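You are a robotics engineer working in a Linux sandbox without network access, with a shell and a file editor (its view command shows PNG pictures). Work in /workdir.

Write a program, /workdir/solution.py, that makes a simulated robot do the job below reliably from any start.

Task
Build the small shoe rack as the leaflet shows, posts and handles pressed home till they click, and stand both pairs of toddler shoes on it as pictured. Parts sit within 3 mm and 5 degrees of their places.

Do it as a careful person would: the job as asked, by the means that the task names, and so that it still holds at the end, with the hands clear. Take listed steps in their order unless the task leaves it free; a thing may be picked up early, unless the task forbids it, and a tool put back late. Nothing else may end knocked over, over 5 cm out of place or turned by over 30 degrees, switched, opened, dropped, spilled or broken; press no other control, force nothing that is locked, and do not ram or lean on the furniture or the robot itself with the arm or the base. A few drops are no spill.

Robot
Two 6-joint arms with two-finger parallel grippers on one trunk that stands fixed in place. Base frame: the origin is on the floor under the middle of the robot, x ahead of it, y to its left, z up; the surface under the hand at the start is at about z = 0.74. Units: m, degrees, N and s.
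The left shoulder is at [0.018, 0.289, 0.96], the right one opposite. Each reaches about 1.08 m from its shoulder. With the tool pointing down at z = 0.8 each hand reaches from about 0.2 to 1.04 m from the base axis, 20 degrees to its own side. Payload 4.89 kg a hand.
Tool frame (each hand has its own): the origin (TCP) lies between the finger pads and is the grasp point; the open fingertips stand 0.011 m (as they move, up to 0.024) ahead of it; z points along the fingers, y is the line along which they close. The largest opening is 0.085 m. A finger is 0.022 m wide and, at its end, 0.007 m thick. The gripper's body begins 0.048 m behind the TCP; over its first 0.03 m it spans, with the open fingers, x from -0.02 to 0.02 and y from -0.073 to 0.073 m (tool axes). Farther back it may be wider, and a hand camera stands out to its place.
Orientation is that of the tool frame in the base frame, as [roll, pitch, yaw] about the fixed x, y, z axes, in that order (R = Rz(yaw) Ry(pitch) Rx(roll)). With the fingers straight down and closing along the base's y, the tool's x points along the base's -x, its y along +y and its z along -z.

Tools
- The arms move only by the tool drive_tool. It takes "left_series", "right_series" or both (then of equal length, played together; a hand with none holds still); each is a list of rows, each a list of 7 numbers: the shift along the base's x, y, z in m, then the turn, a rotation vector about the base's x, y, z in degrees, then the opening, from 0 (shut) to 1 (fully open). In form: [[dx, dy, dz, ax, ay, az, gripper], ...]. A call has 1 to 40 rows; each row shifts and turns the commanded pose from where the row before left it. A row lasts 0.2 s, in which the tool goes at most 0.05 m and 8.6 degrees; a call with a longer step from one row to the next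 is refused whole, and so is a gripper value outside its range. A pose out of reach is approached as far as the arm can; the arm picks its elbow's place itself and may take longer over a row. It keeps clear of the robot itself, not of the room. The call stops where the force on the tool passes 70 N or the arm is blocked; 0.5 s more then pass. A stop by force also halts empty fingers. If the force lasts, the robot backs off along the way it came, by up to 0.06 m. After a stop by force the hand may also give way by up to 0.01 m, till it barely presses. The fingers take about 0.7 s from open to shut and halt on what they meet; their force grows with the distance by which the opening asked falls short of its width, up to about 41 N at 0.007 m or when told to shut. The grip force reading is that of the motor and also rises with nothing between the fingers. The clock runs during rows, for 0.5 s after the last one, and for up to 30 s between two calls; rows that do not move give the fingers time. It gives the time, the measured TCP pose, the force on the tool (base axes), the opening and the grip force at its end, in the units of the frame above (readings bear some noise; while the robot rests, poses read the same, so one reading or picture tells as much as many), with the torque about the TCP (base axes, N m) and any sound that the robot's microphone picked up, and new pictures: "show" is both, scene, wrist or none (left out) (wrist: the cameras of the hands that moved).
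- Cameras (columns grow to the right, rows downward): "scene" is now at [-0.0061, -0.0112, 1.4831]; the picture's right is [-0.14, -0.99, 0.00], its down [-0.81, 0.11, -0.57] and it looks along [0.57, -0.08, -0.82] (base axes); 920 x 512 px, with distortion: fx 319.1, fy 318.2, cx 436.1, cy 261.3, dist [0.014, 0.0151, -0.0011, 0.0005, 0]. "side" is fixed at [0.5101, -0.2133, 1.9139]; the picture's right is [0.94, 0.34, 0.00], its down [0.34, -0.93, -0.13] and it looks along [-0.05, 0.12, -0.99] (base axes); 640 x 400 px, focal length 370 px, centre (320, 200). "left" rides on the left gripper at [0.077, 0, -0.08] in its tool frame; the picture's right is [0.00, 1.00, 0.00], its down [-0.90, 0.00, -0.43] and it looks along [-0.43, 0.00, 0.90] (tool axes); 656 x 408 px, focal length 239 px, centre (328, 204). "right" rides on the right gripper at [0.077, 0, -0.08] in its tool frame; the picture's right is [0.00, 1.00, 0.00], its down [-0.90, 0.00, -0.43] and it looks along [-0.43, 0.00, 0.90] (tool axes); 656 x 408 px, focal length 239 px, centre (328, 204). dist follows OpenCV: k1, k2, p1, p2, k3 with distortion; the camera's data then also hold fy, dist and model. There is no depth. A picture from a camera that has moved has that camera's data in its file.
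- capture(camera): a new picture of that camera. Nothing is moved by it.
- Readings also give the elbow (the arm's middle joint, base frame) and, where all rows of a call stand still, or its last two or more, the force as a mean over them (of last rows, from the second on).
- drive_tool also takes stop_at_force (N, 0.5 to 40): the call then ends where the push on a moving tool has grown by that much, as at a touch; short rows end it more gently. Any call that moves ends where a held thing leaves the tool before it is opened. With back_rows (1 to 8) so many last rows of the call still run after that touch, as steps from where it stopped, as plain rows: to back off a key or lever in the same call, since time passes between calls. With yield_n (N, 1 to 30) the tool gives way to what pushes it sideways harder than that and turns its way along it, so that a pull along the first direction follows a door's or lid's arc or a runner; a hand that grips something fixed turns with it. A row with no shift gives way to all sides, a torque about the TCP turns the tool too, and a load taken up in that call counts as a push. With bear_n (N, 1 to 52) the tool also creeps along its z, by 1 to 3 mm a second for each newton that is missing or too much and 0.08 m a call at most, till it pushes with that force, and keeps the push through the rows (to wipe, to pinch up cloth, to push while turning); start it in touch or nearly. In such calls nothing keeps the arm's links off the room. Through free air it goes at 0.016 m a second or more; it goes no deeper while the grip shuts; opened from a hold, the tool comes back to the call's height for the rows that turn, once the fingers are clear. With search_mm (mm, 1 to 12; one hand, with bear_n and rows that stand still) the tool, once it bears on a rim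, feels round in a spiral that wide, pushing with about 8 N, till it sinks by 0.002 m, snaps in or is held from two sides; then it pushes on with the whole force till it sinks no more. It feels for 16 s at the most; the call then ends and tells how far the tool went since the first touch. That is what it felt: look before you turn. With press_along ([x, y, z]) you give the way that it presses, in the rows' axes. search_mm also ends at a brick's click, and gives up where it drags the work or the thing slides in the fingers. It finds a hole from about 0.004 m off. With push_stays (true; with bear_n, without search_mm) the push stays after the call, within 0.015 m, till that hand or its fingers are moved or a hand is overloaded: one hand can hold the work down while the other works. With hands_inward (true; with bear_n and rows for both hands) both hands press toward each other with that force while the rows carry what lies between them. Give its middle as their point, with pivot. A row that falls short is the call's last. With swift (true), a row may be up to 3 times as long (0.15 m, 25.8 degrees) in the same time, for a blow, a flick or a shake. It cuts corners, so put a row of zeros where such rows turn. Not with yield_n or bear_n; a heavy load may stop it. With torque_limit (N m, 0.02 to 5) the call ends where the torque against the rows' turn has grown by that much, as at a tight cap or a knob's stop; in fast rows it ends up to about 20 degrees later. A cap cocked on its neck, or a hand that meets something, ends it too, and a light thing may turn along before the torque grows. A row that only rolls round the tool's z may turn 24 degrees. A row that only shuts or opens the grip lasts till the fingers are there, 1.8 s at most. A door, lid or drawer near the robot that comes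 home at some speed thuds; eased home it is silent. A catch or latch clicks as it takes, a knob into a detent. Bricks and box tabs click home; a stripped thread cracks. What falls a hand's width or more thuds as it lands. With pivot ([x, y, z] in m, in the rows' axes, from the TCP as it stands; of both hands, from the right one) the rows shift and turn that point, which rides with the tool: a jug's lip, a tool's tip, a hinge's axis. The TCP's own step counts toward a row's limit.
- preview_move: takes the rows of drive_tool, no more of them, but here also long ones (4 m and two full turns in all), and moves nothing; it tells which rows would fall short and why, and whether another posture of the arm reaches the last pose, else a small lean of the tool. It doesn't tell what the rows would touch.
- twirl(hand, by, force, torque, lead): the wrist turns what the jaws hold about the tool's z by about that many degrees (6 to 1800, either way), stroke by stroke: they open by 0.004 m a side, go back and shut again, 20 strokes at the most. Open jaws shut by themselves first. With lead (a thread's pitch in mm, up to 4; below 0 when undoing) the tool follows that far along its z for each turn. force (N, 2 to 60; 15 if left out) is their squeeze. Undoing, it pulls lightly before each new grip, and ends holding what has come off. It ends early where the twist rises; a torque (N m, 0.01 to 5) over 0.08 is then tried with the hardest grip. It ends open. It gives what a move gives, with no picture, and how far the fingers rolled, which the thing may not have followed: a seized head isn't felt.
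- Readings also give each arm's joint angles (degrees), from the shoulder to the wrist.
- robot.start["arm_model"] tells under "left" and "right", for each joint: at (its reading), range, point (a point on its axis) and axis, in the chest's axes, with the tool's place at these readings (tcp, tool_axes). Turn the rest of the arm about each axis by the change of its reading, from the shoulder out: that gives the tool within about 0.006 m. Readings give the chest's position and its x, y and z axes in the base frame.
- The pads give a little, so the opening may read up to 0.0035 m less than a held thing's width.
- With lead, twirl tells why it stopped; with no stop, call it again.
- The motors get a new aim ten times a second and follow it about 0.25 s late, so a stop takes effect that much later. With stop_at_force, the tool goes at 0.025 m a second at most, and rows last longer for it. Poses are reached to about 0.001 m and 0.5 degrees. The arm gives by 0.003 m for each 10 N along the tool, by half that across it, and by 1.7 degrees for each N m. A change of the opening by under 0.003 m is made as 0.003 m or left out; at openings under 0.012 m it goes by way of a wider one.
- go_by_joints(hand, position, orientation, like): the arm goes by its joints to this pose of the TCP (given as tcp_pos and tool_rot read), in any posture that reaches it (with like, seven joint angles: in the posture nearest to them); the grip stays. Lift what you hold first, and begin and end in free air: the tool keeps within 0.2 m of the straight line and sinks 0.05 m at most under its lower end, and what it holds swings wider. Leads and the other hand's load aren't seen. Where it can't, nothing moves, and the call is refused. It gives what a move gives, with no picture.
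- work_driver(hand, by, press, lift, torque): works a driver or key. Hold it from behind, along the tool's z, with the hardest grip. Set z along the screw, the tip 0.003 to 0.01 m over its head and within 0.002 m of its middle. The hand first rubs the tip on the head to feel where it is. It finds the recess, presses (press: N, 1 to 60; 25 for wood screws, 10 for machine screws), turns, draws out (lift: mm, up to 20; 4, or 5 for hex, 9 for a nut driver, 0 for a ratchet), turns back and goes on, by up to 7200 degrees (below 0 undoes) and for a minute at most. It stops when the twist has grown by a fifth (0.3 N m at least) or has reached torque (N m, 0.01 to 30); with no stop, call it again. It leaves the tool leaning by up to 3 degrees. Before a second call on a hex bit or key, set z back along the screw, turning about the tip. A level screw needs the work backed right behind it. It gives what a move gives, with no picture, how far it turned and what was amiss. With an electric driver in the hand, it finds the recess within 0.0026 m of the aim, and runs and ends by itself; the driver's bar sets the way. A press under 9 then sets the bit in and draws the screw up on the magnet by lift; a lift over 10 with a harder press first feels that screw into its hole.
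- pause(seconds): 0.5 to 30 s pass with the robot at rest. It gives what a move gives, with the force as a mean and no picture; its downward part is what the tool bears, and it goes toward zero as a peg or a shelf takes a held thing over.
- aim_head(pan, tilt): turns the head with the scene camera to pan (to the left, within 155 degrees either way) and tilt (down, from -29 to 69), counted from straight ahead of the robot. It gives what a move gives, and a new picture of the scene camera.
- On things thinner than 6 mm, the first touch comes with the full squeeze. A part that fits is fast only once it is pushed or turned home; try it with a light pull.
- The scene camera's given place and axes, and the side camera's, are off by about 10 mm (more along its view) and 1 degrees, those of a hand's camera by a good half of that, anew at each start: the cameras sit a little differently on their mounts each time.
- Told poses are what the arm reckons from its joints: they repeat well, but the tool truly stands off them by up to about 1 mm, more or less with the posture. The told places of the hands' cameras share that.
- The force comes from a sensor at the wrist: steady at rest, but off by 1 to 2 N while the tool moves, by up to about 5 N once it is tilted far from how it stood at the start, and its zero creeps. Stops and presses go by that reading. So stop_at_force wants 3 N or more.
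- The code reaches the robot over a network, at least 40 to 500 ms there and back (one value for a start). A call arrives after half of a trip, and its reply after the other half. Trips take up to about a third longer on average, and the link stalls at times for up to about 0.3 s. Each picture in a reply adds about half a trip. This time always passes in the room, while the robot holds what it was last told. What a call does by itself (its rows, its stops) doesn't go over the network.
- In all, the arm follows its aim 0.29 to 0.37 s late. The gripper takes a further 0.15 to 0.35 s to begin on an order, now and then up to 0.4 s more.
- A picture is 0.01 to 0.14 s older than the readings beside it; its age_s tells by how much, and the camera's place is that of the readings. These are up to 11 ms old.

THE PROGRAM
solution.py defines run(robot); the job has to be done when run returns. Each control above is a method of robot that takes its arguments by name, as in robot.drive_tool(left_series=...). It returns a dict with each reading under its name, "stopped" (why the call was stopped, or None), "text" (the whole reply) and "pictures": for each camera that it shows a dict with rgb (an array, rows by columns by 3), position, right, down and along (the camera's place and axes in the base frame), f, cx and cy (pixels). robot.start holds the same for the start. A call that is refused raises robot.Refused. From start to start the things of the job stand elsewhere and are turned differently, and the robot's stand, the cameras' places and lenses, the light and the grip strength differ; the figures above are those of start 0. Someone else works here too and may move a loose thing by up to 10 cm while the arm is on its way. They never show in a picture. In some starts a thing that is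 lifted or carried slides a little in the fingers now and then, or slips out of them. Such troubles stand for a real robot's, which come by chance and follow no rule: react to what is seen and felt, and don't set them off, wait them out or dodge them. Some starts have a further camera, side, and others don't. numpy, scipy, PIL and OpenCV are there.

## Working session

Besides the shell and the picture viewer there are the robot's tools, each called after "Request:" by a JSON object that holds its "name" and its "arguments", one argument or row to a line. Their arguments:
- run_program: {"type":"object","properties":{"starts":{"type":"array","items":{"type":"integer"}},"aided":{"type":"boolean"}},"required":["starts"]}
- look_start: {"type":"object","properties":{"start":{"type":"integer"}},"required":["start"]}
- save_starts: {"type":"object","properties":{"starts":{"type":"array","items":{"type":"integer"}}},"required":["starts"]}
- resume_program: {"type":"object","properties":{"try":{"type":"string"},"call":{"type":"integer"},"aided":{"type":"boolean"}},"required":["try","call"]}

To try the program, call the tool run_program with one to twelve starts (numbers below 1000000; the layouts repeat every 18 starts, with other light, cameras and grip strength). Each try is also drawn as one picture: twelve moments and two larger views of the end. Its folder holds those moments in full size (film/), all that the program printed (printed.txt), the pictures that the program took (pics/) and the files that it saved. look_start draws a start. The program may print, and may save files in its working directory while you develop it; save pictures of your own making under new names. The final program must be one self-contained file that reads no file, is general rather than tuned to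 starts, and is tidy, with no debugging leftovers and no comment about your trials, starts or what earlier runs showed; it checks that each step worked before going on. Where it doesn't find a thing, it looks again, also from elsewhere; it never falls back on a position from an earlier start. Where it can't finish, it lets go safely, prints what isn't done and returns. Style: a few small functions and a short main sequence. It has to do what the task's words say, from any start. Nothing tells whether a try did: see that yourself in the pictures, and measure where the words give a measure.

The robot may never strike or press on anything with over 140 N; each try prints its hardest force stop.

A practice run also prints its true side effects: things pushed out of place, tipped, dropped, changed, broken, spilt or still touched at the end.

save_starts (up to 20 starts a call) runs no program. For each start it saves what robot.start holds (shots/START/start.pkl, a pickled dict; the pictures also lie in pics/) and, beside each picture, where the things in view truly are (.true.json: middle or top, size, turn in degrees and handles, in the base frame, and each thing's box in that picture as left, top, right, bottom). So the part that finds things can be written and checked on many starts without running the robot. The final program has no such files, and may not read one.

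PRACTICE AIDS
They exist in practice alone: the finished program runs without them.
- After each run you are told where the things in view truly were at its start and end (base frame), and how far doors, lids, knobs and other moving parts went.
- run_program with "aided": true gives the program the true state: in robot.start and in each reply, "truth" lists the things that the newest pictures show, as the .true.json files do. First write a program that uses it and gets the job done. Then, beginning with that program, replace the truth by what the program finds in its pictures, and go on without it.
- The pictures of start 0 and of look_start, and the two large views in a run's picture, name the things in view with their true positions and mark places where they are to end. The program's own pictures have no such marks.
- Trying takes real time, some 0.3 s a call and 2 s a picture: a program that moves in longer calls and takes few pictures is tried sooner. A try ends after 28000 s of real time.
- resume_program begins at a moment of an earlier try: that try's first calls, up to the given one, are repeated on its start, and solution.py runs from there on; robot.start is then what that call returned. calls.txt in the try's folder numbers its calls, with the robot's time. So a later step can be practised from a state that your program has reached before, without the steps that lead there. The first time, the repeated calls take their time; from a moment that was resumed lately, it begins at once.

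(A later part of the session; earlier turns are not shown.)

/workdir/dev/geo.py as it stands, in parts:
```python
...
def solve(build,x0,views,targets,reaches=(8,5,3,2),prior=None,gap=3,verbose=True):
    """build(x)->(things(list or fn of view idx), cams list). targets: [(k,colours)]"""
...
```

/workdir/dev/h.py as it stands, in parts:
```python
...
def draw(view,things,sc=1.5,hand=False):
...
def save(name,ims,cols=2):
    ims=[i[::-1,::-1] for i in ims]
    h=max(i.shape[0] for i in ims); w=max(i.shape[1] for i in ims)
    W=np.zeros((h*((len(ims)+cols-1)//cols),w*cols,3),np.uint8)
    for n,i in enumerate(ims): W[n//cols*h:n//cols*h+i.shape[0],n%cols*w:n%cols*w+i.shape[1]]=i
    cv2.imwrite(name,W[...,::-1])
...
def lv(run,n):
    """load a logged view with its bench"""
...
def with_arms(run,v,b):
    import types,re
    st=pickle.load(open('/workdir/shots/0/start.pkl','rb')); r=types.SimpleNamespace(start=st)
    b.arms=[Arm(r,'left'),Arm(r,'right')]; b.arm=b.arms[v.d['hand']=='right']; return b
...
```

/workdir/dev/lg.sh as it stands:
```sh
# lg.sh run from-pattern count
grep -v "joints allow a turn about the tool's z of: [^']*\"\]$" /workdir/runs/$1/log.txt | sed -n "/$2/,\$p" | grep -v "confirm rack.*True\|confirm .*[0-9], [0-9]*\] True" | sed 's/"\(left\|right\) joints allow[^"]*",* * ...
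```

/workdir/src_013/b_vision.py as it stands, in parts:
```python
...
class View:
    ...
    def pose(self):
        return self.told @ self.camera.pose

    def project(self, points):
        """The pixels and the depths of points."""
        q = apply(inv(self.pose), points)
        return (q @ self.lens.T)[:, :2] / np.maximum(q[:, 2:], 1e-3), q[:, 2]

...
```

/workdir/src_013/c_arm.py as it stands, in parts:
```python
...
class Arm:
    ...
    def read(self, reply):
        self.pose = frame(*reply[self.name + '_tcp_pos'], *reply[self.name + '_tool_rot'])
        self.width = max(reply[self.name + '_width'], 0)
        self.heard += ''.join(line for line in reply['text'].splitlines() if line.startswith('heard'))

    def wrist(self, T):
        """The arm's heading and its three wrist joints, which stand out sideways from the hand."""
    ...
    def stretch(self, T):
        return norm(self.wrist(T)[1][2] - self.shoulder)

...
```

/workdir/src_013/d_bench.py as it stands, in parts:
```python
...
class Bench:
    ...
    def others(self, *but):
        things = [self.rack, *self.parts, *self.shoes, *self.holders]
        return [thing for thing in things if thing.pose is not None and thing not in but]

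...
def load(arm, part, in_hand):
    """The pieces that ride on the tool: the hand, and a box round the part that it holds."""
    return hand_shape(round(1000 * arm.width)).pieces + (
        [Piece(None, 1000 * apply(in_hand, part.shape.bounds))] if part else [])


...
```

```bash
cd /workdir && for s in 20 21 22 23 24 25 26 27 28 29 30 31; do echo "== $s"; grep -h "DROP\|FAILED" runs/013_start$s/log.txt | sed 's/  */ /g' | cut -c1-70 | tr '\n' ';' | cut -c1-900; echo; done
```

```text
== 20
[41 t116] DROP row 4 [-143.9 76. 178.8];[76 t188] DROP row 9 [-109.9 198.7 178.1];[222 t470] FAILED post the post could not be put in its place view 62;

== 21
[104 t257] DROP row 7 [-179.2 181.4 188.3];[134 t319] FAILED end rail stuck view 45;

== 22
[40 t117] DROP row 15 [ 60.1 164.9 165.2];[256 t640] FAILED post the post could not be put in its place view 94;

== 23
[77 t207] DROP row 3 [-226.9 -31.7 190. ];[113 t294] DROP row 12 [ -30.3 -129.1 188.8];[178 t452] DROP row 15 [ 18.4 -27.7 209.2];[219 t551] DROP row 3 [-130.1 -332.5 163.5];[256 t638] DROP row 3 [ -96.4 -374.9 156.4];

== 24
[53 t148] DROP row 15 [-60. 166.1 165.5];[131 t338] DROP row 9 [-78.9 -45.1 189.6];[170 t430] DROP row 9 [-151.1 179.3 190.1];[234 t582] DROP row 4 [ -89.8 -335.9 209.6];[283 t693] DROP row 4 [ -90. -419.9 209.9];[319 t773] DROP row 6 [-138.5 -179.4 237.4];[356 t856] DROP row 4 [-186.2 -114.7 237.2];[392 t939] DROP row 9 [ 50.7 254.6 265.3];[428 t1026] DROP row 3 [-207.8 460. 182.8];[479 t1154] DROP row 15 [ -17.1 -109. 277.5];[618 t1520] FAILED right teal shoe the right teal shoe could not be pu;

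== 25
[119 t299] DROP row 15 [ 46.6 -22.4 209.7];[141 t349] DROP row 4 [ -86.5 -293.6 209. ];

== 26
[40 t112] DROP row 4 [-143.3 76.6 176.9];[114 t265] DROP row 4 [-185. 114.6 187.8];[164 t362] DROP row 9 [ -36.4 -159.6 199.1];[199 t436] DROP row 9 [ -46.8 -212.9 209.2];[280 t594] FAILED rod stuck view 91;[308 t659] DROP row 4 [-171.7 -156.3 238.3];[342 t724] DROP row 4 [-185.9 -114.7 237.3];[380 t805] DROP row 4 [-18.6 275.3 220.8];[416 t883] DROP row 7 [-191.9 368.8 277.6];[452 t970] DROP row 9 [ 18.5 350.2 277.6];[502 t1082] DROP row 7 [-172.4 226.8 278. ];

== 27
[91 t212] DROP row 4 [-183.5 115.8 188.5];[156 t353] DROP row 6 [ -81.8 -265.6 209.9];[233 t510] DROP row 15 [ -1.1 -166.2 237.4];[314 t676] FAILED handle stuck view 99;[321 t700] DROP row 3 [-22.5 485.8 181.6];[357 t783] DROP row 3 [-179.4 397.4 182.4];[408 t906] DROP row 5 [-185.8 261.4 277.6];

== 28
[53 t166] DROP row 4 [-202.9 67.8 177.7];[127 t348] DROP row 3 [-166.9 184.7 150. ];[177 t483] DROP row 4 [ -90.2 -293. 208.9];[239 t646] DROP row 5 [ -89.9 -418.5 209.2];[287 t767] DROP row 3 [-166.3 -226. 82.5];[361 t977] DROP row 6 [-19.3 275.7 266.1];[411 t1111] DROP row 15 [-16.4 4.7 277.1];[545 t1474] FAILED left teal shoe the left teal shoe could not be put ;

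== 29
[77 t190] DROP row 5 [-179.7 -100.8 189.7];[147 t344] DROP row 4 [-181.3 88.1 188.2];[183 t423] DROP row 3 [ -90.6 -251. 163.8];[220 t500] DROP row 7 [ -68.7 -240. 198.5];[256 t575] DROP row 4 [ -89.7 -335. 209.5];[319 t706] DROP row 3 [-185.1 -183.6 191.6];[359 t791] DROP row 12 [-22.2 130. 239.7];[415 t922] DROP row 12 [-16.1 108.9 229.8];[467 t1056] DROP row 7 [-172.5 399. 277.4];[516 t1172] DROP row 15 [ -17.2 -109.7 277.5];[581 t1348] FAILED right teal shoe stuck view 195;

== 30
[40 t109] DROP row 3 [-154.8 36.3 177.4];[75 t181] DROP row 5 [-180.2 101.1 177.9];[205 t454] DROP row 7 [-133.1 -166.2 189.7];[363 t802] FAILED post the post could not be put in its place view 114;

== 31
[53 t141] DROP row 4 [-204.4 66. 178.2];[99 t238] DROP row 9 [-108.6 -198.2 189.5];[163 t379] FAILED post stuck view 60;
```

```bash
cd /workdir && for f in runs/01*_start*/log.txt runs/00*_start*/log.txt; do awk -v f=$f '/inhand/ && /tilt [0-9]*\/1[67][0-9]|tilt [0-9]*\/180/ {u=1; l=$0} /seat/ && u {print f, $0; u=0}' $f; done | sed 's/  */ /g' | cut -c1-120 | head -30; python3 -c "
import json,glob
f=sorted(glob.glob('/workdir/shots/0/pics/*true.json'))[0]
d=json.load(open(f)); d=d if isinstance(d,list) else d.get('things',d)
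print([x for x in d if 'post' in x['name']][:1])
"
```

```text
runs/013_start20/log.txt [102 t244] seat True [-2.8, -0.9, 20.6]
runs/013_start20/log.txt [121 t283] seat True [-4.4, 2.3, 29.3]
runs/013_start20/log.txt [139 t317] seat True [-3.6, 2.6, 29.7]
runs/013_start20/log.txt [157 t350] seat True [-3.4, 2.3, 29.8]
runs/013_start20/log.txt [175 t383] seat True [-2.7, 0.6, 29.3]
runs/013_start20/log.txt [195 t420] seat True [-1.9, 1.0, 25.8]
runs/013_start20/log.txt [214 t455] seat True [-3.5, 2.4, 29.3]
runs/013_start30/log.txt [282 t650] seat True [-2.0, -1.1, 25.6]
runs/013_start30/log.txt [301 t691] seat True [-0.7, 0.6, 16.3]
runs/013_start30/log.txt [319 t723] seat True [-1.2, 0.9, 17.0]
runs/013_start30/log.txt [337 t755] seat True [-0.4, 0.9, 17.4]
runs/013_start30/log.txt [355 t787] seat True [-1.0, 1.3, 18.7]
[{'name': 'rack post', 'centre': [0.412, -0.029, 0.812], 'size': [0.016, 0.016, 0.125], 'yaw': -90.0, 'tilt': 0, 'foot_top_z': [0.75, 0.875], 'box': [172, 12, 228, 47]}]awk: fatal: cannot open file `runs/00*_start*/log.txt' for reading: No such file or directory
```

```bash
cd /workdir && cat > /tmp/a.py <<'E'
exec(open('/workdir/dev/h.py').read())
ims=[]
for n in (35,36,37,39,40):
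    v,b=lv('013_start20',n)
    t=[x for x in v.truth if 'post' in x['name'] and x['tilt']>45][0]
    p=v.project(np.array([t['centre']]))[0][0].round().astype(int)
    im=np.clip(v.rgb,0,255).astype(np.uint8)
    im=cv2.getRectSubPix(im,(260,200),(float(np.clip(p[0],130,520)),float(np.clip(p[1],100,300))))
    ims.append(cv2.resize(im,None,fx=2.5,fy=2.5,interpolation=cv2.INTER_CUBIC))
save('/workdir/v/a.png',ims[:4],2)
E
python3 /tmp/a.py
```

```text
(no output)
```

View /workdir/v/a.png

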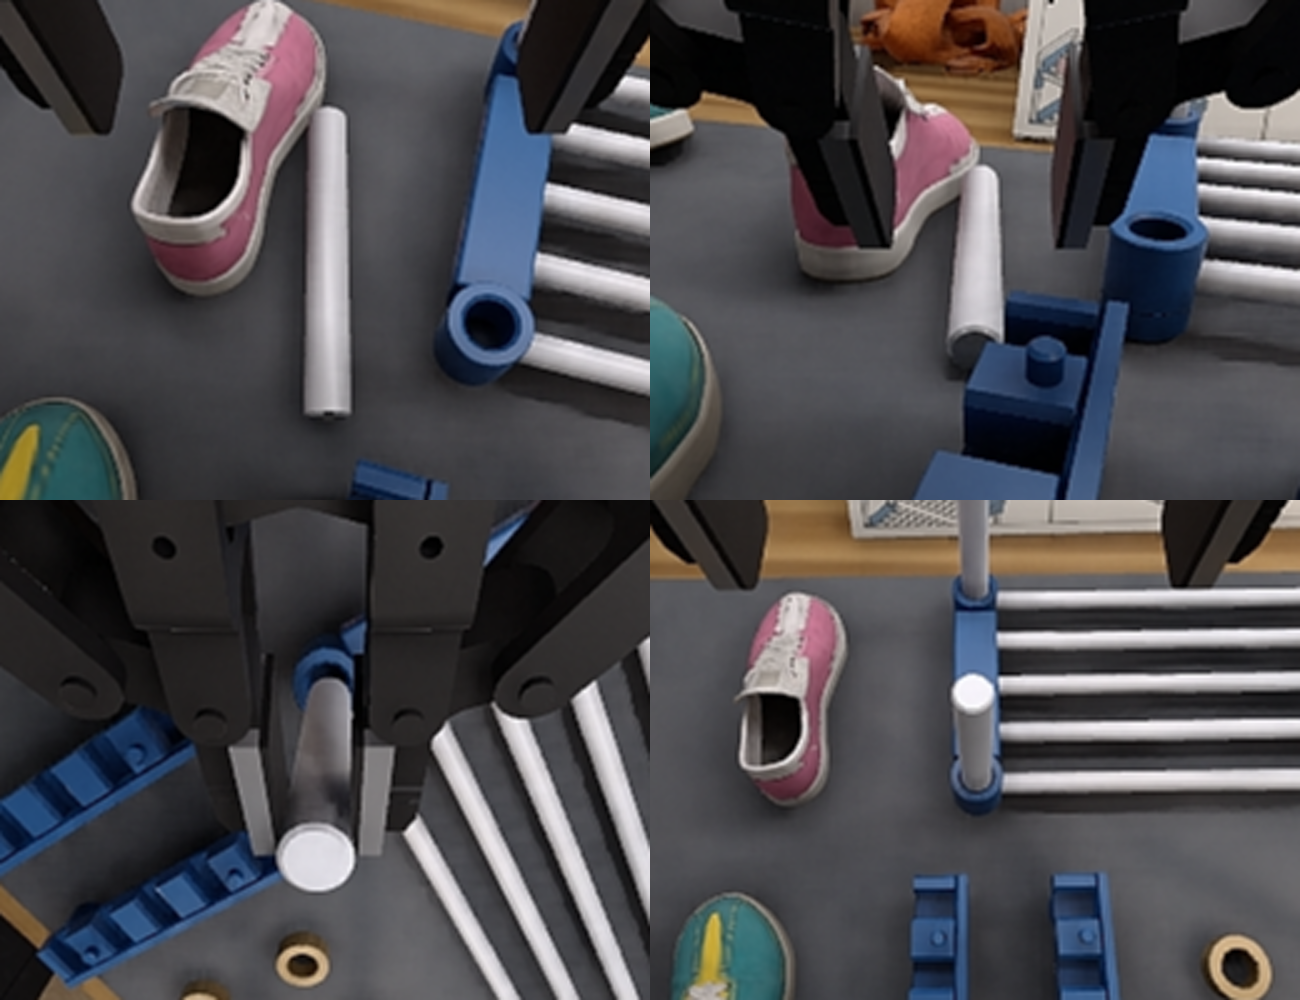

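```bash
cd /workdir && ls runs | tr '\n' ' ' | cut -c1-900; echo; for f in runs/*/log.txt; do grep -B4 "left the tool" $f | grep "MOVE\|left the tool" | sed 's/  */ /g; s/the held thing left.*//' | cut -c1-90 | tr '\n' ' ' | sed "s|^|$f |" | sed 's/runs.//; s/.log.txt//' ; grep -q "left the tool" $f && echo; done
```

```text
002_start1 003_start0 004_start3 005_start10 005_start2 006_start2 007_start2 008_start3 009_start0 009_start11 009_start12 009_start13 009_start14 009_start15 009_start17 009_start4 009_start5 009_start6 009_start7 009_start9 010_start0 010_start12 010_start5 011_start0 011_start1 011_start12 011_start13 011_start15 011_start16 011_start2 011_start3 011_start4 011_start5 011_start7 011_start8 012_start0 012_start1 012_start12 012_start13 012_start15 012_start16 012_start2 012_start3 012_start4 012_start5 012_start7 012_start8 013_start20 013_start21 013_start22 013_start23 013_start24 013_start25 013_start26 013_start27 013_start28 013_start29 013_start30 013_start31 

010_start0 [131 t325] ! ['stopped in row 9 (right hand):  [335 t798] ! ['stopped in row 5 (right hand):  
012_start0 [131 t331] ! ['stopped in row 5 (right hand):  
012_start1 [78 t185] ! ['stopped in row 4 (right hand):  
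012_start2 [106 t269] ! ['stopped in row 6 (right hand):  
012_start3 [83 t247] ! ['stopped in row 15 (left hand):  
012_start5 [241 t544] ! ['stopped in row 3 (right hand):  
012_start7 [92 t240] ! ['heard: thud', 'stopped in row 9 (right hand):  [142 t371] ! ['stopped in row 4 (left hand):  
```

```bash
cd /workdir && sh dev/lg.sh 013_start21 "DROP" 22 130; echo; sh dev/lg.sh 013_start22 "DROP" 32 130
```

```text
[104 t257] DROP row 7 [-179.2 181.4 188.3]
[104 t257] MISHAP dropped on purpose
[119 t284] search end rail 1 ('end rail', ([-196.7, 194.9, 14.4]), -24, 16)
[119 t284] survey 39 lost []
[119 t284] MISHAP no end rail is within grasp
[134 t319] survey 45 lost []
[134 t319] MISHAP no end rail is within grasp
[134 t319] FAILED end rail stuck view 45
[137 t333] END cpu 52

[40 t117] DROP row 15 [ 60.1 164.9 165.2]
[40 t117] MISHAP dropped on purpose
[55 t141] search post 1 None
[55 t141] search post 2 ('post', ([ 7.8, 190.2, 8. ]), -178, 0)
[55 t141] survey 23 lost []
[55 t141] MOVE post right 0.7 [-153.8 -36.3 62.5] l0y5 l0y-0 
[57 t155] confirm post [24] True 0.78 err [ 0.4 -0.2 2.1] 16.3 tilt 0/0
[59 t157] confirm post [25] True 0.88 err [ 0.4 -0.1 2.1] 10.9 tilt 0/0
[62 t164] picked w15.8 [ 0.2 -0. 1.8]
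[64 t168] inhand 26 [ 0.1 0.1 -0.5] [-0. 0.2 0. ] 0.88 err [ 0.2 -0.1 2.9] -53.8 tilt 0/0
[65 t171] lower 4 gap 1.6 [-0.3, 0.0, 0.8]
[66 t173] ! ['heard: snap']
[66 t173] seat True heard: snap [-3.8, -2.6, 22.4]
[68 t176] DONE post
[68 t176] MOVE post right 0.0 [-225.8 35.8 62.5] l0y-3 l0y-0 
[70 t180] confirm post [27] True 0.75 err [ 0.7 -0.4 2.1] -86.4 tilt 0/0
[72 t183] confirm post [28] True 0.80 err [-0.1 -0.1 2.1] -60.6 tilt 0/0
[74 t188] picked w15.8 [ 0.1 -0.2 0.8]
[76 t192] inhand 29 [ 0.3 0.3 -0. ] [-0. 0. -0.] 0.71 err [ 0.1 -0. 1.5] -25.3 tilt 0/0
[77 t194] lower 4 gap 19.7 [0.3, 0.8, -0.6]
[78 t197] lower 15 gap 0.4 [-0.5, -0.3, 12.1]
[79 t199] ! ['heard: snap']
[79 t199] seat True heard: snap [-2.4, -0.9, 24.6]
[81 t203] DONE post
[81 t203] MOVE post right 0.0 [-225.9 -35.6 62.5] l0y-2 l0y-0 
[83 t206] confirm post [30] True 0.74 err [-0.3 -0.6 2.1] -64.5 tilt 0/0
[85 t208] confirm post [31] True 0.84 err [ 0.5 -0.2 2.1] -72.0 tilt 0/0
[88 t216] picked w15.8 [ 0.4 -0.2 2. ]
[90 t220] inhand 32 [-0.1 0.2 -0.6] [-0. 0.2 0. ] 0.85 err [ 1.1 -0. 2.1] 26.7 tilt 0/0
[91 t224] lower 4 gap 1.7 [0.4, -0.4, 0.5]
[92 t225] ! ['heard: snap']
[92 t225] seat True heard: snap [-3.1, -1.8, 26.7]
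```

```bash
cd /workdir && for d in runs/009_* runs/010_* runs/011_* runs/012_*; do echo -n "$(basename $d): "; grep -h "slip\|left the tool" $d/printed.txt | cut -c1-45 | tr '\n' ';'; echo; done | grep ": ." ; cat > /tmp/a.py <<'E'
exec(open('/workdir/dev/h.py').read())
ims=[]
for run,n in (('013_start21',37),('013_start21',38)):
    v,b=lv(run,n); v2,b=lv(run,41)
    ims.append(draw(v,b.others()))
    print([ (x['centre'],x['yaw'],x['tilt']) for x in v.truth if 'rail' in x['name']])
save('/workdir/v/a.png',ims,1)
E
python3 /tmp/a.py
```

```text
009_start11: STOP stopped in row 8 (right hand): the held ;
010_start0: stopped in row 9 (right hand): the held thing;stopped in row 5 (right hand): the held thing;
012_start0: rod: stopped in row 5 (right hand): the held ;
012_start1: post: stopped in row 4 (right hand): the held;
012_start2: end rail: stopped in row 6 (right hand): the ;
012_start3: post: stopped in row 15 (left hand): the held;
012_start5: rod: stopped in row 3 (right hand): the held ;
012_start7: end rail: stopped in row 9 (right hand): the ;rod: stopped in row 4 (left hand): the held t;
[([0.639, -0.23, 0.89], -90.0, 0), ([0.442, 0.132, 0.763], -113.0, 90)]
[([0.639, -0.23, 0.89], -90.0, 0), ([0.442, 0.132, 0.763], -113.0, 90)]
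```

View /workdir/v/a.png

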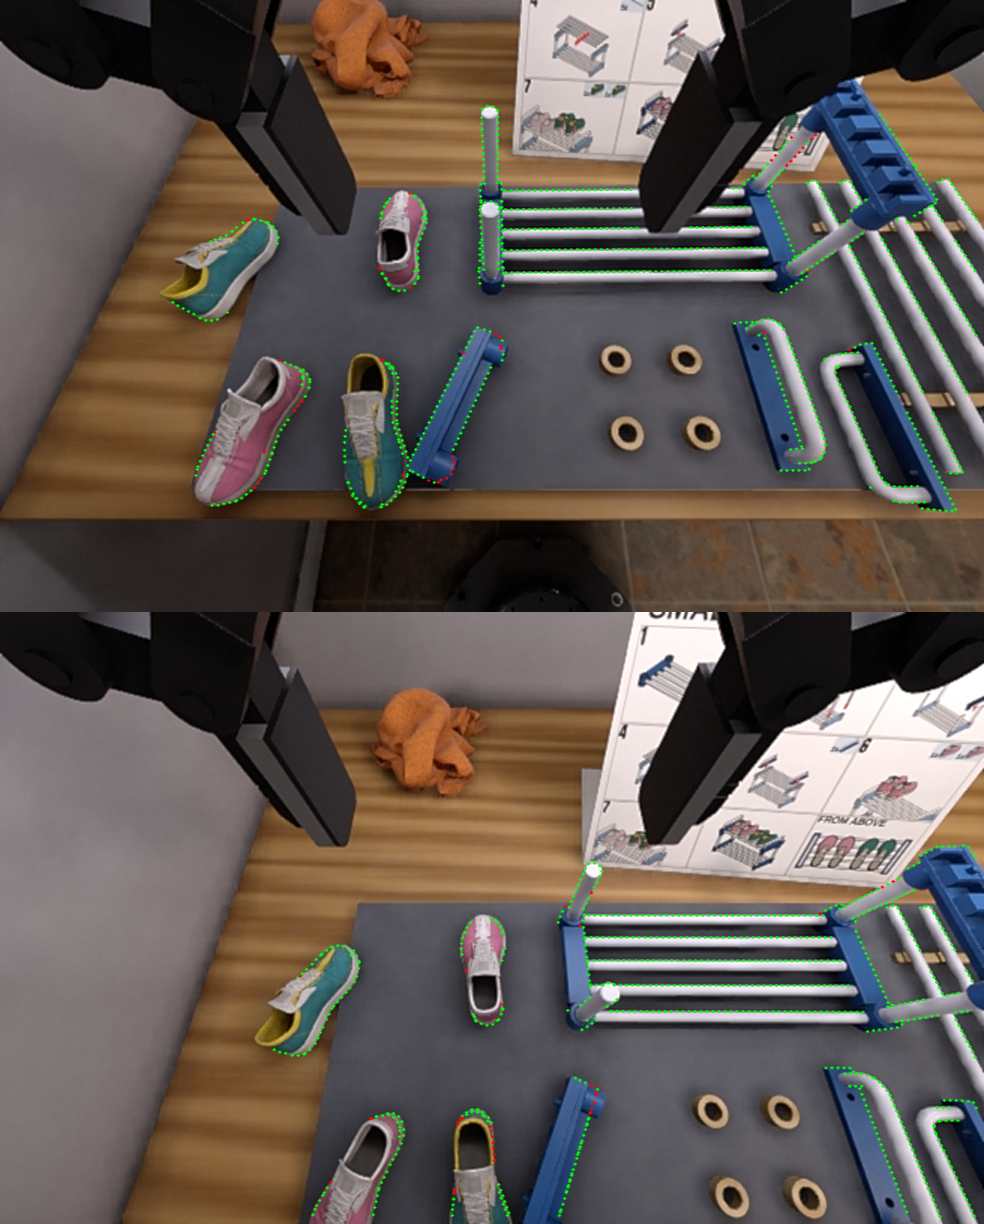

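```bash
cd /workdir && sh dev/lg.sh 013_start23 "t452. DROP" 400 120 | grep -v "confirm.*True\|inhand\|picked\|lower" | head -40; echo; sh dev/lg.sh 013_start25 "DROP" 400 120 | grep -v "confirm.*True\|inhand\|picked\|lower"| head -22
```

```text
[178 t452] DROP row 15 [ 18.4 -27.7 209.2]
[178 t452] MISHAP dropped on purpose
[193 t479] search rod 1 ('rod', ([ 73.8, -231.2, 12.9]), 89, 0)
[193 t479] survey 63 lost []
[193 t479] MOVE rod right 1.3 [ 73.8 -231.2 12.9] l0y89 l0y89 
[196 t496] confirm rod [64] False 0.42 err [170. 102.4 1.5] 89.9 tilt 0/0
[196 t496] MISHAP the rod is no longer where it was
[211 t524] search rod 1 ('rod', ([ 12.2, -82.7, -1.1]), -94, 4)
[211 t524] survey 70 lost []
[211 t524] MOVE rod right 1.3 [ -95.6 -333.5 12.9] l0y-1 l0y89 
[219 t551] DROP row 3 [-130.1 -332.5 163.5]
[219 t551] MISHAP dropped on purpose
[234 t579] search rod 1 ('rod', ([ -96.9, -333. , 12.9]), 179, 0)
[234 t579] survey 78 lost []
[234 t579] MOVE rod right 1.3 [ -96.9 -333. 12.9] l0y-1 l0y89 
[244 t613] seat True [0.9, 0.3, 2.2]
[248 t620] in_place True [ 0.1 0.6 -0.3] [ 0. -0. 0.]
[248 t620] DONE rod
[248 t620] MOVE rod right 0.5 [ -96.6 -375.5 12.9] l0y-1 l0y89 
[256 t638] DROP row 3 [ -96.4 -374.9 156.4]
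[256 t638] MISHAP dropped on purpose
[271 t664] search rod 1 ('rod', ([ -96.1, -374.9, 12.9]), 179, 0)
[271 t664] search rod 1 ('rod', ([ 84.5, -276.2, 1.7]), 87, 2)
[271 t664] survey 90 lost []
[271 t664] MOVE rod right 1.4 [ 84.5 -276.2 1.7] l2y87 l0y89 
[273 t681] ! ['the right wrist leant on something, up to 55 N', 'stopped in row 18 (right hand): the arm was blocked; th
[273 t681] MISHAP stopped in row 18 (right hand): the arm was blocked; the commanded pose is now the measured one
[274 t682] ! ['the right wrist leant on something, up to 10 N']
[275 t684] ! ['the right wrist leant on something, up to 19 N', 'stopped in row 3 (right hand): the arm was blocked; the
[276 t685] ! ['the right wrist leant on something, up to 10 N']
[277 t686] ! ['the right wrist leant on something, up to 32 N', 'stopped in row 3 (right hand): the arm was blocked; the
[277 t686] Traceback (most recent call last):
 File "solution.py", line 1182, in fit
 if bring(bench, part, move, place):
 ~~~~~^^^^^^^^^^^^^^^^^^^^^^^^^^
 File "solution.py", line 1252, in g
 try: r=f(*a,**k)
 ~^^^^^^^^
 File "solution.py", line 1153, in bring
 pick_up(bench, part, move)

[119 t299] DROP row 15 [ 46.6 -22.4 209.7]
[119 t299] MISHAP dropped on purpose
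[134 t326] search rod 1 ('rod', ([ 79. , -98.3, 12.9]), -90, 0)
[134 t326] survey 43 lost []
[134 t326] MOVE rod right 0.5 [ -86.5 -294.1 12.9] l0y1 l0y-90 
[141 t349] ! ['heard: thud']
[141 t349] DROP row 4 [ -86.5 -293.6 209. ]
[141 t349] MISHAP dropped on purpose
[156 t375] search rod 1 ('rod', ([ -87.3, -294.1, 12.9]), -179, 0)
[156 t375] survey 51 lost []
[156 t375] MOVE rod left 2.5 [ 67.5 -102.9 9.2] l3y-82 l0y-90 
[157 t389] ! ['the left forearm leant on something, up to 19 N']
[158 t389] confirm rod [52] False 0.20 err [ 28.3 -57. -77.9] -3.9 tilt 3/37
[158 t389] MISHAP the rod is no longer where it was
[160 t392] ! ['the left forearm leant on something, up to 57 N', 'hardest press of base, trunk or arm so far: 57 N', 'st
[161 t393] ! ['hardest press of base, trunk or arm so far: 57 N']
[162 t395] ! ['the left forearm leant on something, up to 25 N', 'hardest press of base, trunk or arm so far: 57 N', 'st
[162 t395] Traceback (most recent call last):
 File "solution.py", line 1182, in fit
 if bring(bench, part, move, place):
 ~~~~~^^^^^^^^^^^^^^^^^^^^^^^^^^
 File "solution.py", line 1252, in g
```

View /workdir/runs/013_start25/film.png

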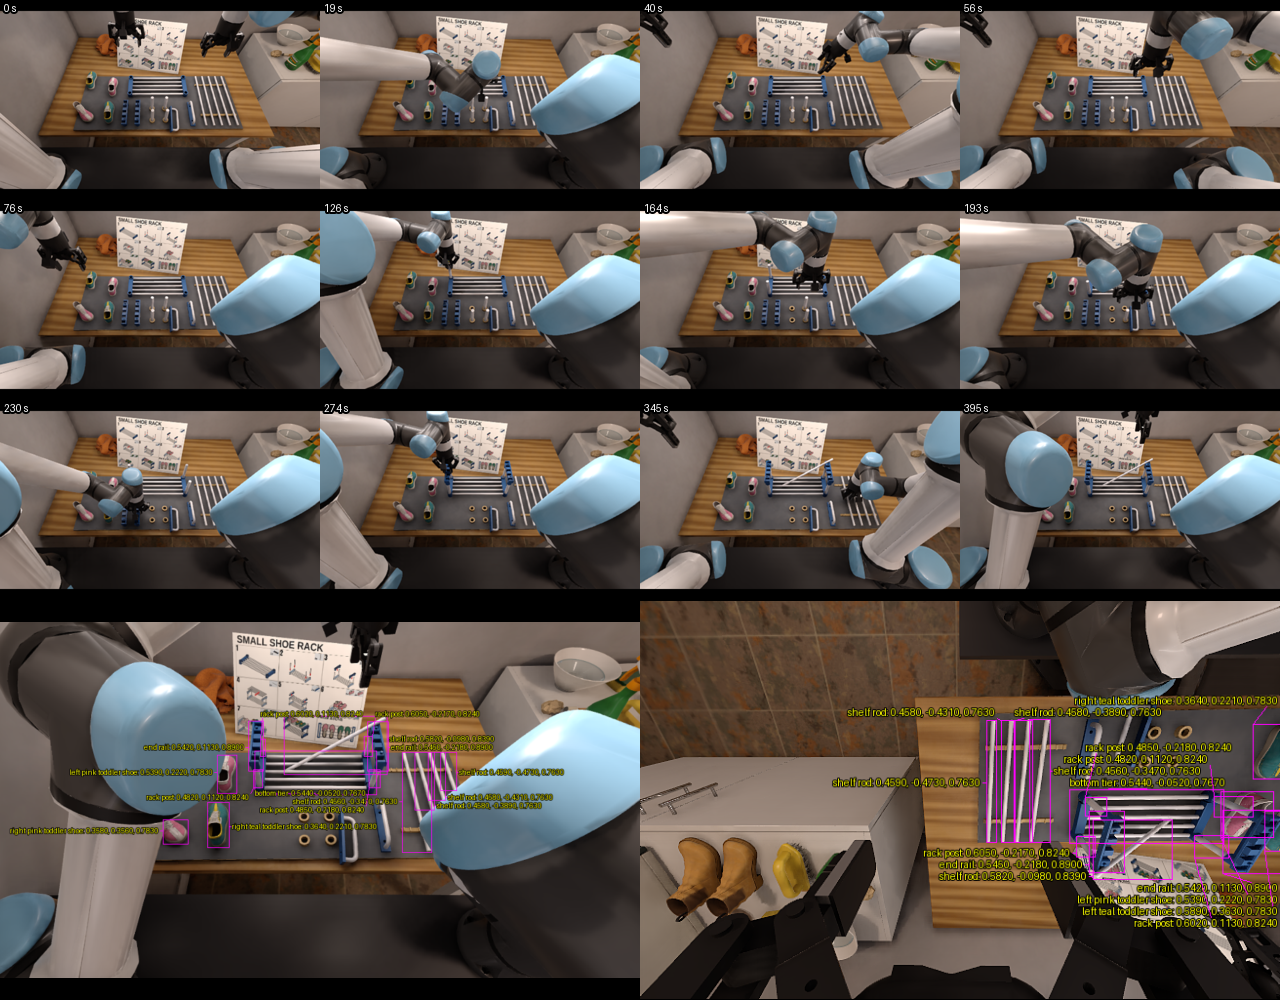

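```bash
cd /workdir && tail -8 runs/013_start25/calls.txt | cut -c1-250; tail -7 runs/013_start23/calls.txt | cut -c1-250; ls runs/013_start23 | grep -v pkl; ls runs/013_start23/film; cat > /tmp/a.py <<'E'
exec(open('/workdir/dev/h.py').read())
v,b=lv('013_start25',52); with_arms('',v,b); print(v.hand.pose, b.origin,b.wall, b.arm.wrist(v.hand.pose), b.arm.stretch(v.hand.pose))
v,b=lv('013_start25',51); with_arms('',v,b); print(v.d['hand'],v.hand.pose[:3,3])
v,b=lv('013_start23',90); with_arms('',v,b); print(v.d['hand'],v.hand.pose[:3,3], b.origin,b.wall)
E
python3 /tmp/a.py
```

```text
155 375.2 s drive_tool
156 375.5 s capture
157 388.7 s drive_tool
158 389.0 s capture
159 390.3 s drive_tool
160 392.2 s drive_tool
161 393.3 s drive_tool
162 394.7 s drive_tool
271 664.7 s capture
272 677.2 s drive_tool
273 681.4 s drive_tool
274 682.5 s drive_tool
275 683.7 s drive_tool
276 684.9 s drive_tool
277 686.0 s drive_tool
calls.txt
film
film.png
log.txt
pics
printed.txt
solution.py
00_0s.png
01_26s.png
02_47s.png
03_77s.png
04_138s.png
05_177s.png
06_220s.png
07_276s.png
08_353s.png
09_462s.png
10_579s.png
11_686s.png
[[-0.14  0.99 -0.    0.61]
 [ 0.99  0.14 -0.   -0.14]
 [ 0.   -0.   -1.    1.06]
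 [ 0.    0.    0.    1.  ]] [ 0.54 -0.05  0.75] 0.5679110249251044 (np.float64(-35.73435078793148), array([[ 0.61, -0.14,  1.31],
       [ 0.53, -0.08,  1.31],
       [ 0.61,  0.03,  1.31]])) 0.7562384397020977
left [0.41 0.31 1.05]
left [0.53 0.37 1.05] [ 0.69 -0.01  0.75] 0.6146224791693238
```

View /workdir/runs/013_start23/film.png

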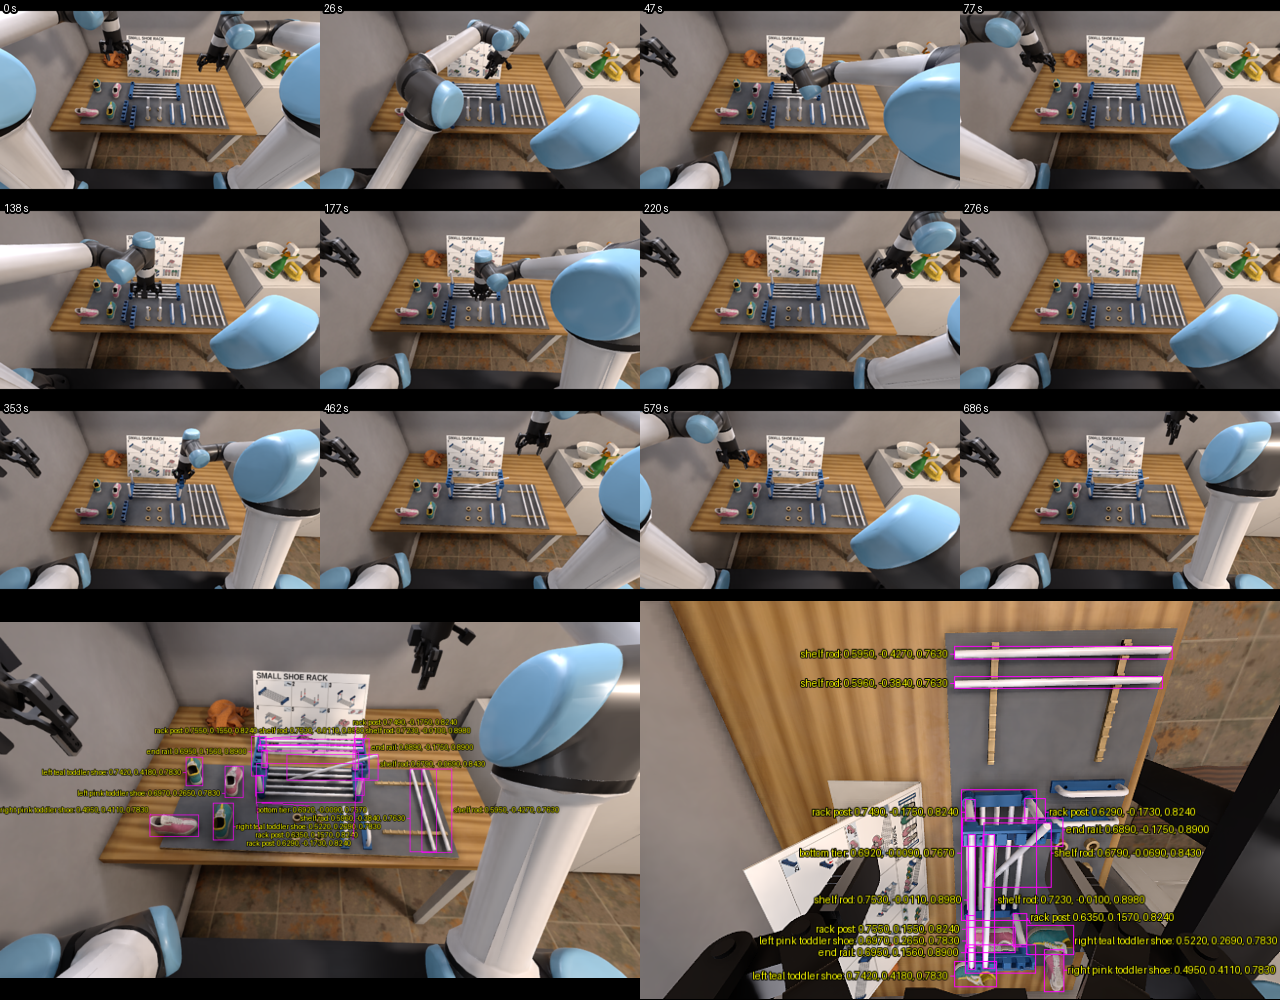

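```bash
cd /workdir && cat > solution.py <<'E'
import numpy as np
def run(robot):
    s=robot.start
    for k in s:
        if any(w in k for w in ('tcp','rot','joint','elbow')): print(k,s[k])
    for pan,tilt in ((0,5),(-45,5),(45,5),(0,-25)):
        robot.aim_head(pan=pan,tilt=tilt)
E
```

```text
(no output)
```

Request:
{"name": "resume_program", "arguments": {
  "try": "013_start25",
  "call": 157,
  "aided": true
}}

```text
start 25: the program ran to its end; ended at 397 s after 4 calls; force stops 0; side effects: none; picture: runs/014_start25/film.png
truly, at the start (base frame, m): bottom tier middle [0.543, -0.052, 0.767], turned -89.0 degrees; end rail middle [0.357, 0.06, 0.773], turned -89.0 degrees; end rail middle [0.356, 0.128, 0.773], turned -89.0 degrees; shelf rod middle [0.456, -0.305, 0.763], turned 1.0 degrees; shelf rod middle [0.457, -0.347, 0.763], turned 1.0 degrees; shelf rod middle [0.458, -0.389, 0.763], turned 1.0 degrees; shelf rod middle [0.458, -0.431, 0.763], turned 1.0 degrees; shelf rod middle [0.459, -0.473, 0.763], turned 1.0 degrees; left pink toddler shoe middle [0.539, 0.222, 0.783], turned 5.0 degrees; right pink toddler shoe middle [0.358, 0.356, 0.783], turned -134.0 degrees; left teal toddler shoe middle [0.589, 0.363, 0.783], turned 7.0 degrees; right teal toddler shoe middle [0.364, 0.221, 0.783], turned 8.0 degrees; rack post middle [0.317, -0.019, 0.812], turned -89.0 degrees; rack post middle [0.389, -0.018, 0.812], turned -89.0 degrees; rack post middle [0.318, -0.091, 0.812], turned -89.0 degrees; rack post middle [0.39, -0.09, 0.812], turned -89.0 degrees
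truly, at the end (base frame, m): bottom tier middle [0.544, -0.052, 0.767], turned -89.0 degrees; end rail middle [0.545, -0.218, 0.89], turned -89.0 degrees; end rail middle [0.542, 0.113, 0.89], turned 91.0 degrees; shelf rod middle [0.582, -0.098, 0.839], turned -78.0 degrees; shelf rod middle [0.456, -0.347, 0.763], turned 1.0 degrees; shelf rod middle [0.458, -0.389, 0.763], turned 1.0 degrees; shelf rod middle [0.458, -0.431, 0.763], turned 1.0 degrees; shelf rod middle [0.459, -0.473, 0.763], turned 1.0 degrees; left pink toddler shoe middle [0.539, 0.222, 0.783], turned 5.0 degrees; right pink toddler shoe middle [0.358, 0.356, 0.783], turned -134.0 degrees; left teal toddler shoe middle [0.589, 0.363, 0.783], turned 7.0 degrees; right teal toddler shoe middle [0.364, 0.221, 0.783], turned 8.0 degrees; rack post middle [0.482, 0.112, 0.824], turned -90.0 degrees; rack post middle [0.602, 0.113, 0.824], turned -90.0 degrees; rack post middle [0.485, -0.218, 0.824], turned -89.0 degrees; rack post middle [0.605, -0.217, 0.824], turned -91.0 degrees
left_tcp_pos [0.608, -0.1399, 1.0638]
left_tool_rot [-179.8, 0.0, 97.8]
left_joint angles [35.7, 41.4, 0.0, 44.5, 85.8, 89.9, -46.5]
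left_elbow [0.284, 0.25, 1.279]
right_tcp_pos [0.2996, -0.5496, 1.2505]
right_tool_rot [180.0, 0.1, 179.8]
right_joint angles [-57.9, -30.8, 0.0, 95.5, 64.8, 89.9, -57.7]
right_elbow [-0.0498, -0.2321, 1.3251]
left joints allow a turn about the tool's z of [120.0, -220.0]
```

```bash
cd /workdir && ls runs/014_start25/pics | head -20; python3 - <<'E'
import cv2,glob,numpy as np
f=sorted(glob.glob('/workdir/runs/014_start25/pics/*scene.png'))[-4:]
i=[cv2.resize(cv2.imread(x),None,fx=.75,fy=.75) for x in f]
cv2.imwrite('/workdir/v/a.png',np.vstack([np.hstack(i[:2]),np.hstack(i[2:])]))
E
```

```text
194_scene.json
194_scene.png
195_scene.json
195_scene.png
196_scene.json
196_scene.png
197_scene.json
197_scene.png
```

View /workdir/v/a.png

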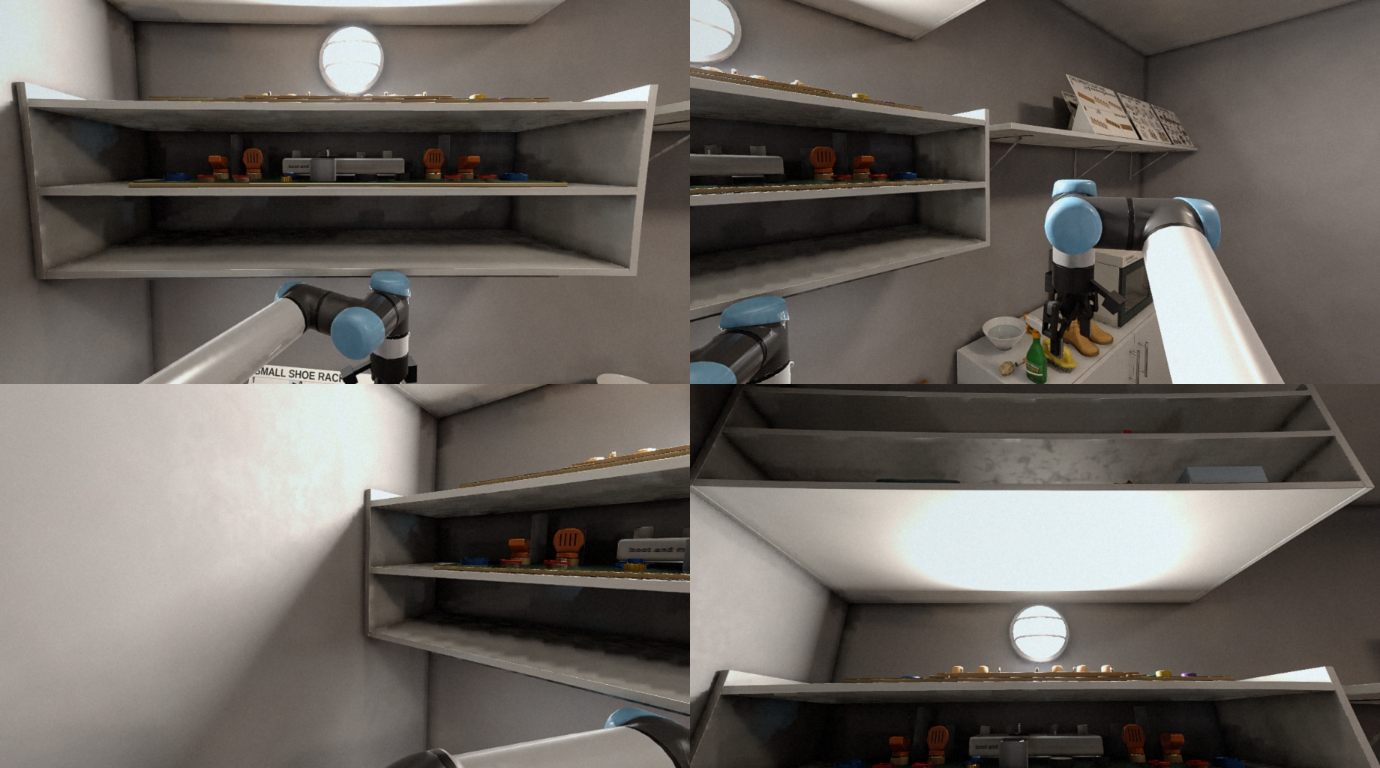

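```bash
cd /workdir && cat runs/014_start25/pics/194_scene.json | tr -d ' \n' | cut -c1-600; echo; for s in shots/*; do echo -n "$(basename $s):$(ls $s/pics | grep -c side.png) "; done; echo; python3 - <<'E'
import cv2,glob,numpy as np
f=[sorted(glob.glob(f'/workdir/shots/{s}/pics/*side.png')) for s in range(18)]
f=[x[0] for x in f if x][:4]; print(f)
i=[cv2.imread(x) for x in f]
cv2.imwrite('/workdir/v/a.png',np.vstack([np.hstack(i[:2]),np.hstack(i[2:])]))
E
```

```text
{"position":[0.0209,0.0,1.5707],"right":[0.0,-1.0,0.0],"down":[-0.0872,0.0,-0.9962],"along":[0.9962,0.0,-0.0872],"f":415.2,"cx":436.1,"cy":261.3,"fy":414.0,"dist":[0.014,0.0151,-0.0011,0.0005,0],"model":"radial","age_s":0.046}

0:1 1:1 10:1 11:1 12:1 13:1 14:1 15:1 16:1 17:1 2:1 3:1 4:1 5:1 6:1 7:1 8:1 9:1 
['/workdir/shots/0/pics/000_side.png', '/workdir/shots/1/pics/000_side.png', '/workdir/shots/2/pics/000_side.png', '/workdir/shots/3/pics/000_side.png']
```

View /workdir/v/a.png

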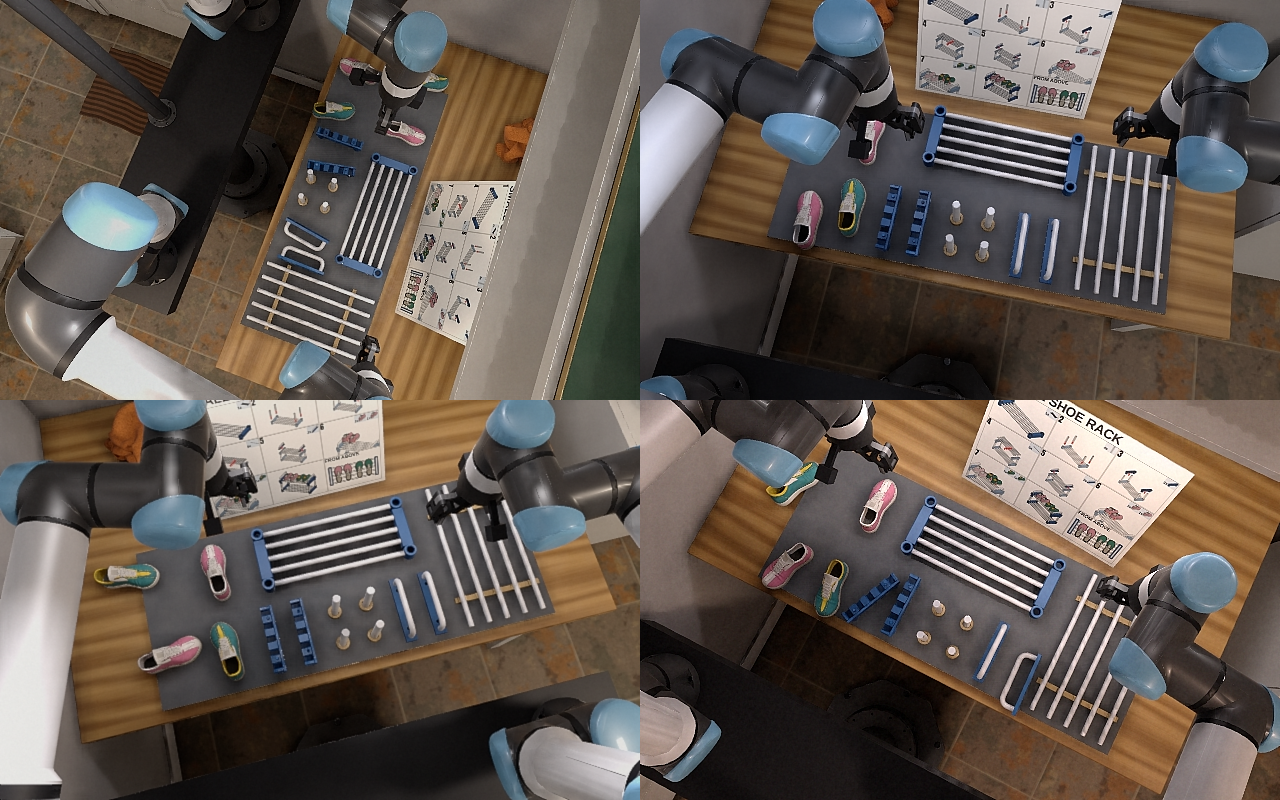

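```bash
cd /workdir && python3 - <<'E'
import json,numpy as np,cv2
def ray(f,u,v):
    c=json.load(open(f)); d=np.array(c['along'])+(u-c['cx'])/c['f']*np.array(c['right'])+(v-c['cy'])/c.get('fy',c['f'])*np.array(c['down']); return np.array(c['position']),d
im=cv2.imread('/workdir/runs/014_start25/pics/194_scene.png'); print(im[355:375,250].mean(1).round(), im[355:375,650].mean(1).round())
p1,d1=ray('/workdir/runs/014_start25/pics/194_scene.json',436,368); p1=p1-[0.543,-0.052,0]
for uv in ((572,0),(510,200),(448,399)):
    p2,d2=ray('/workdir/shots/0/pics/000_side.json',*uv); p2=p2-[0.638,-0.065,0]
    t=np.linalg.solve(np.c_[d1[[0,2]],-d2[[0,2]]],(p2-p1)[[0,2]]); print((p2+t[1]*d2).round(3))
for uv in ((56,371),(849,366),(436,255),(436,140)):
    p,d=ray('/workdir/runs/014_start25/pics/194_scene.json',*uv); p=p-[0.543,-0.052,0]; print((p+d*(0.11-p[0])/d[0]).round(3))
E
grep -o '"name": "bottom tier", "centre": [^]]*' shots/0/pics/000_scene.true.json | head -1
```

```text
[106. 108. 111. 109. 109. 118. 117. 125. 120. 117. 119. 116. 117. 119.
  88.  61.  58.  61.  61.  61.] [136. 135. 140. 151. 127. 128. 130. 126. 124. 122. 125. 125.  77.  47.
  82. 104. 105. 101. 102. 102.]
[0.127 0.386 1.342]
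[0.124 0.024 1.343]
[ 0.121 -0.287  1.344]
[0.11  0.647 1.343]
[ 0.11  -0.593  1.351]
[0.11  0.052 1.525]
[0.11  0.052 1.697]
"name": "bottom tier", "centre": [0.638, -0.065, 0.767
```

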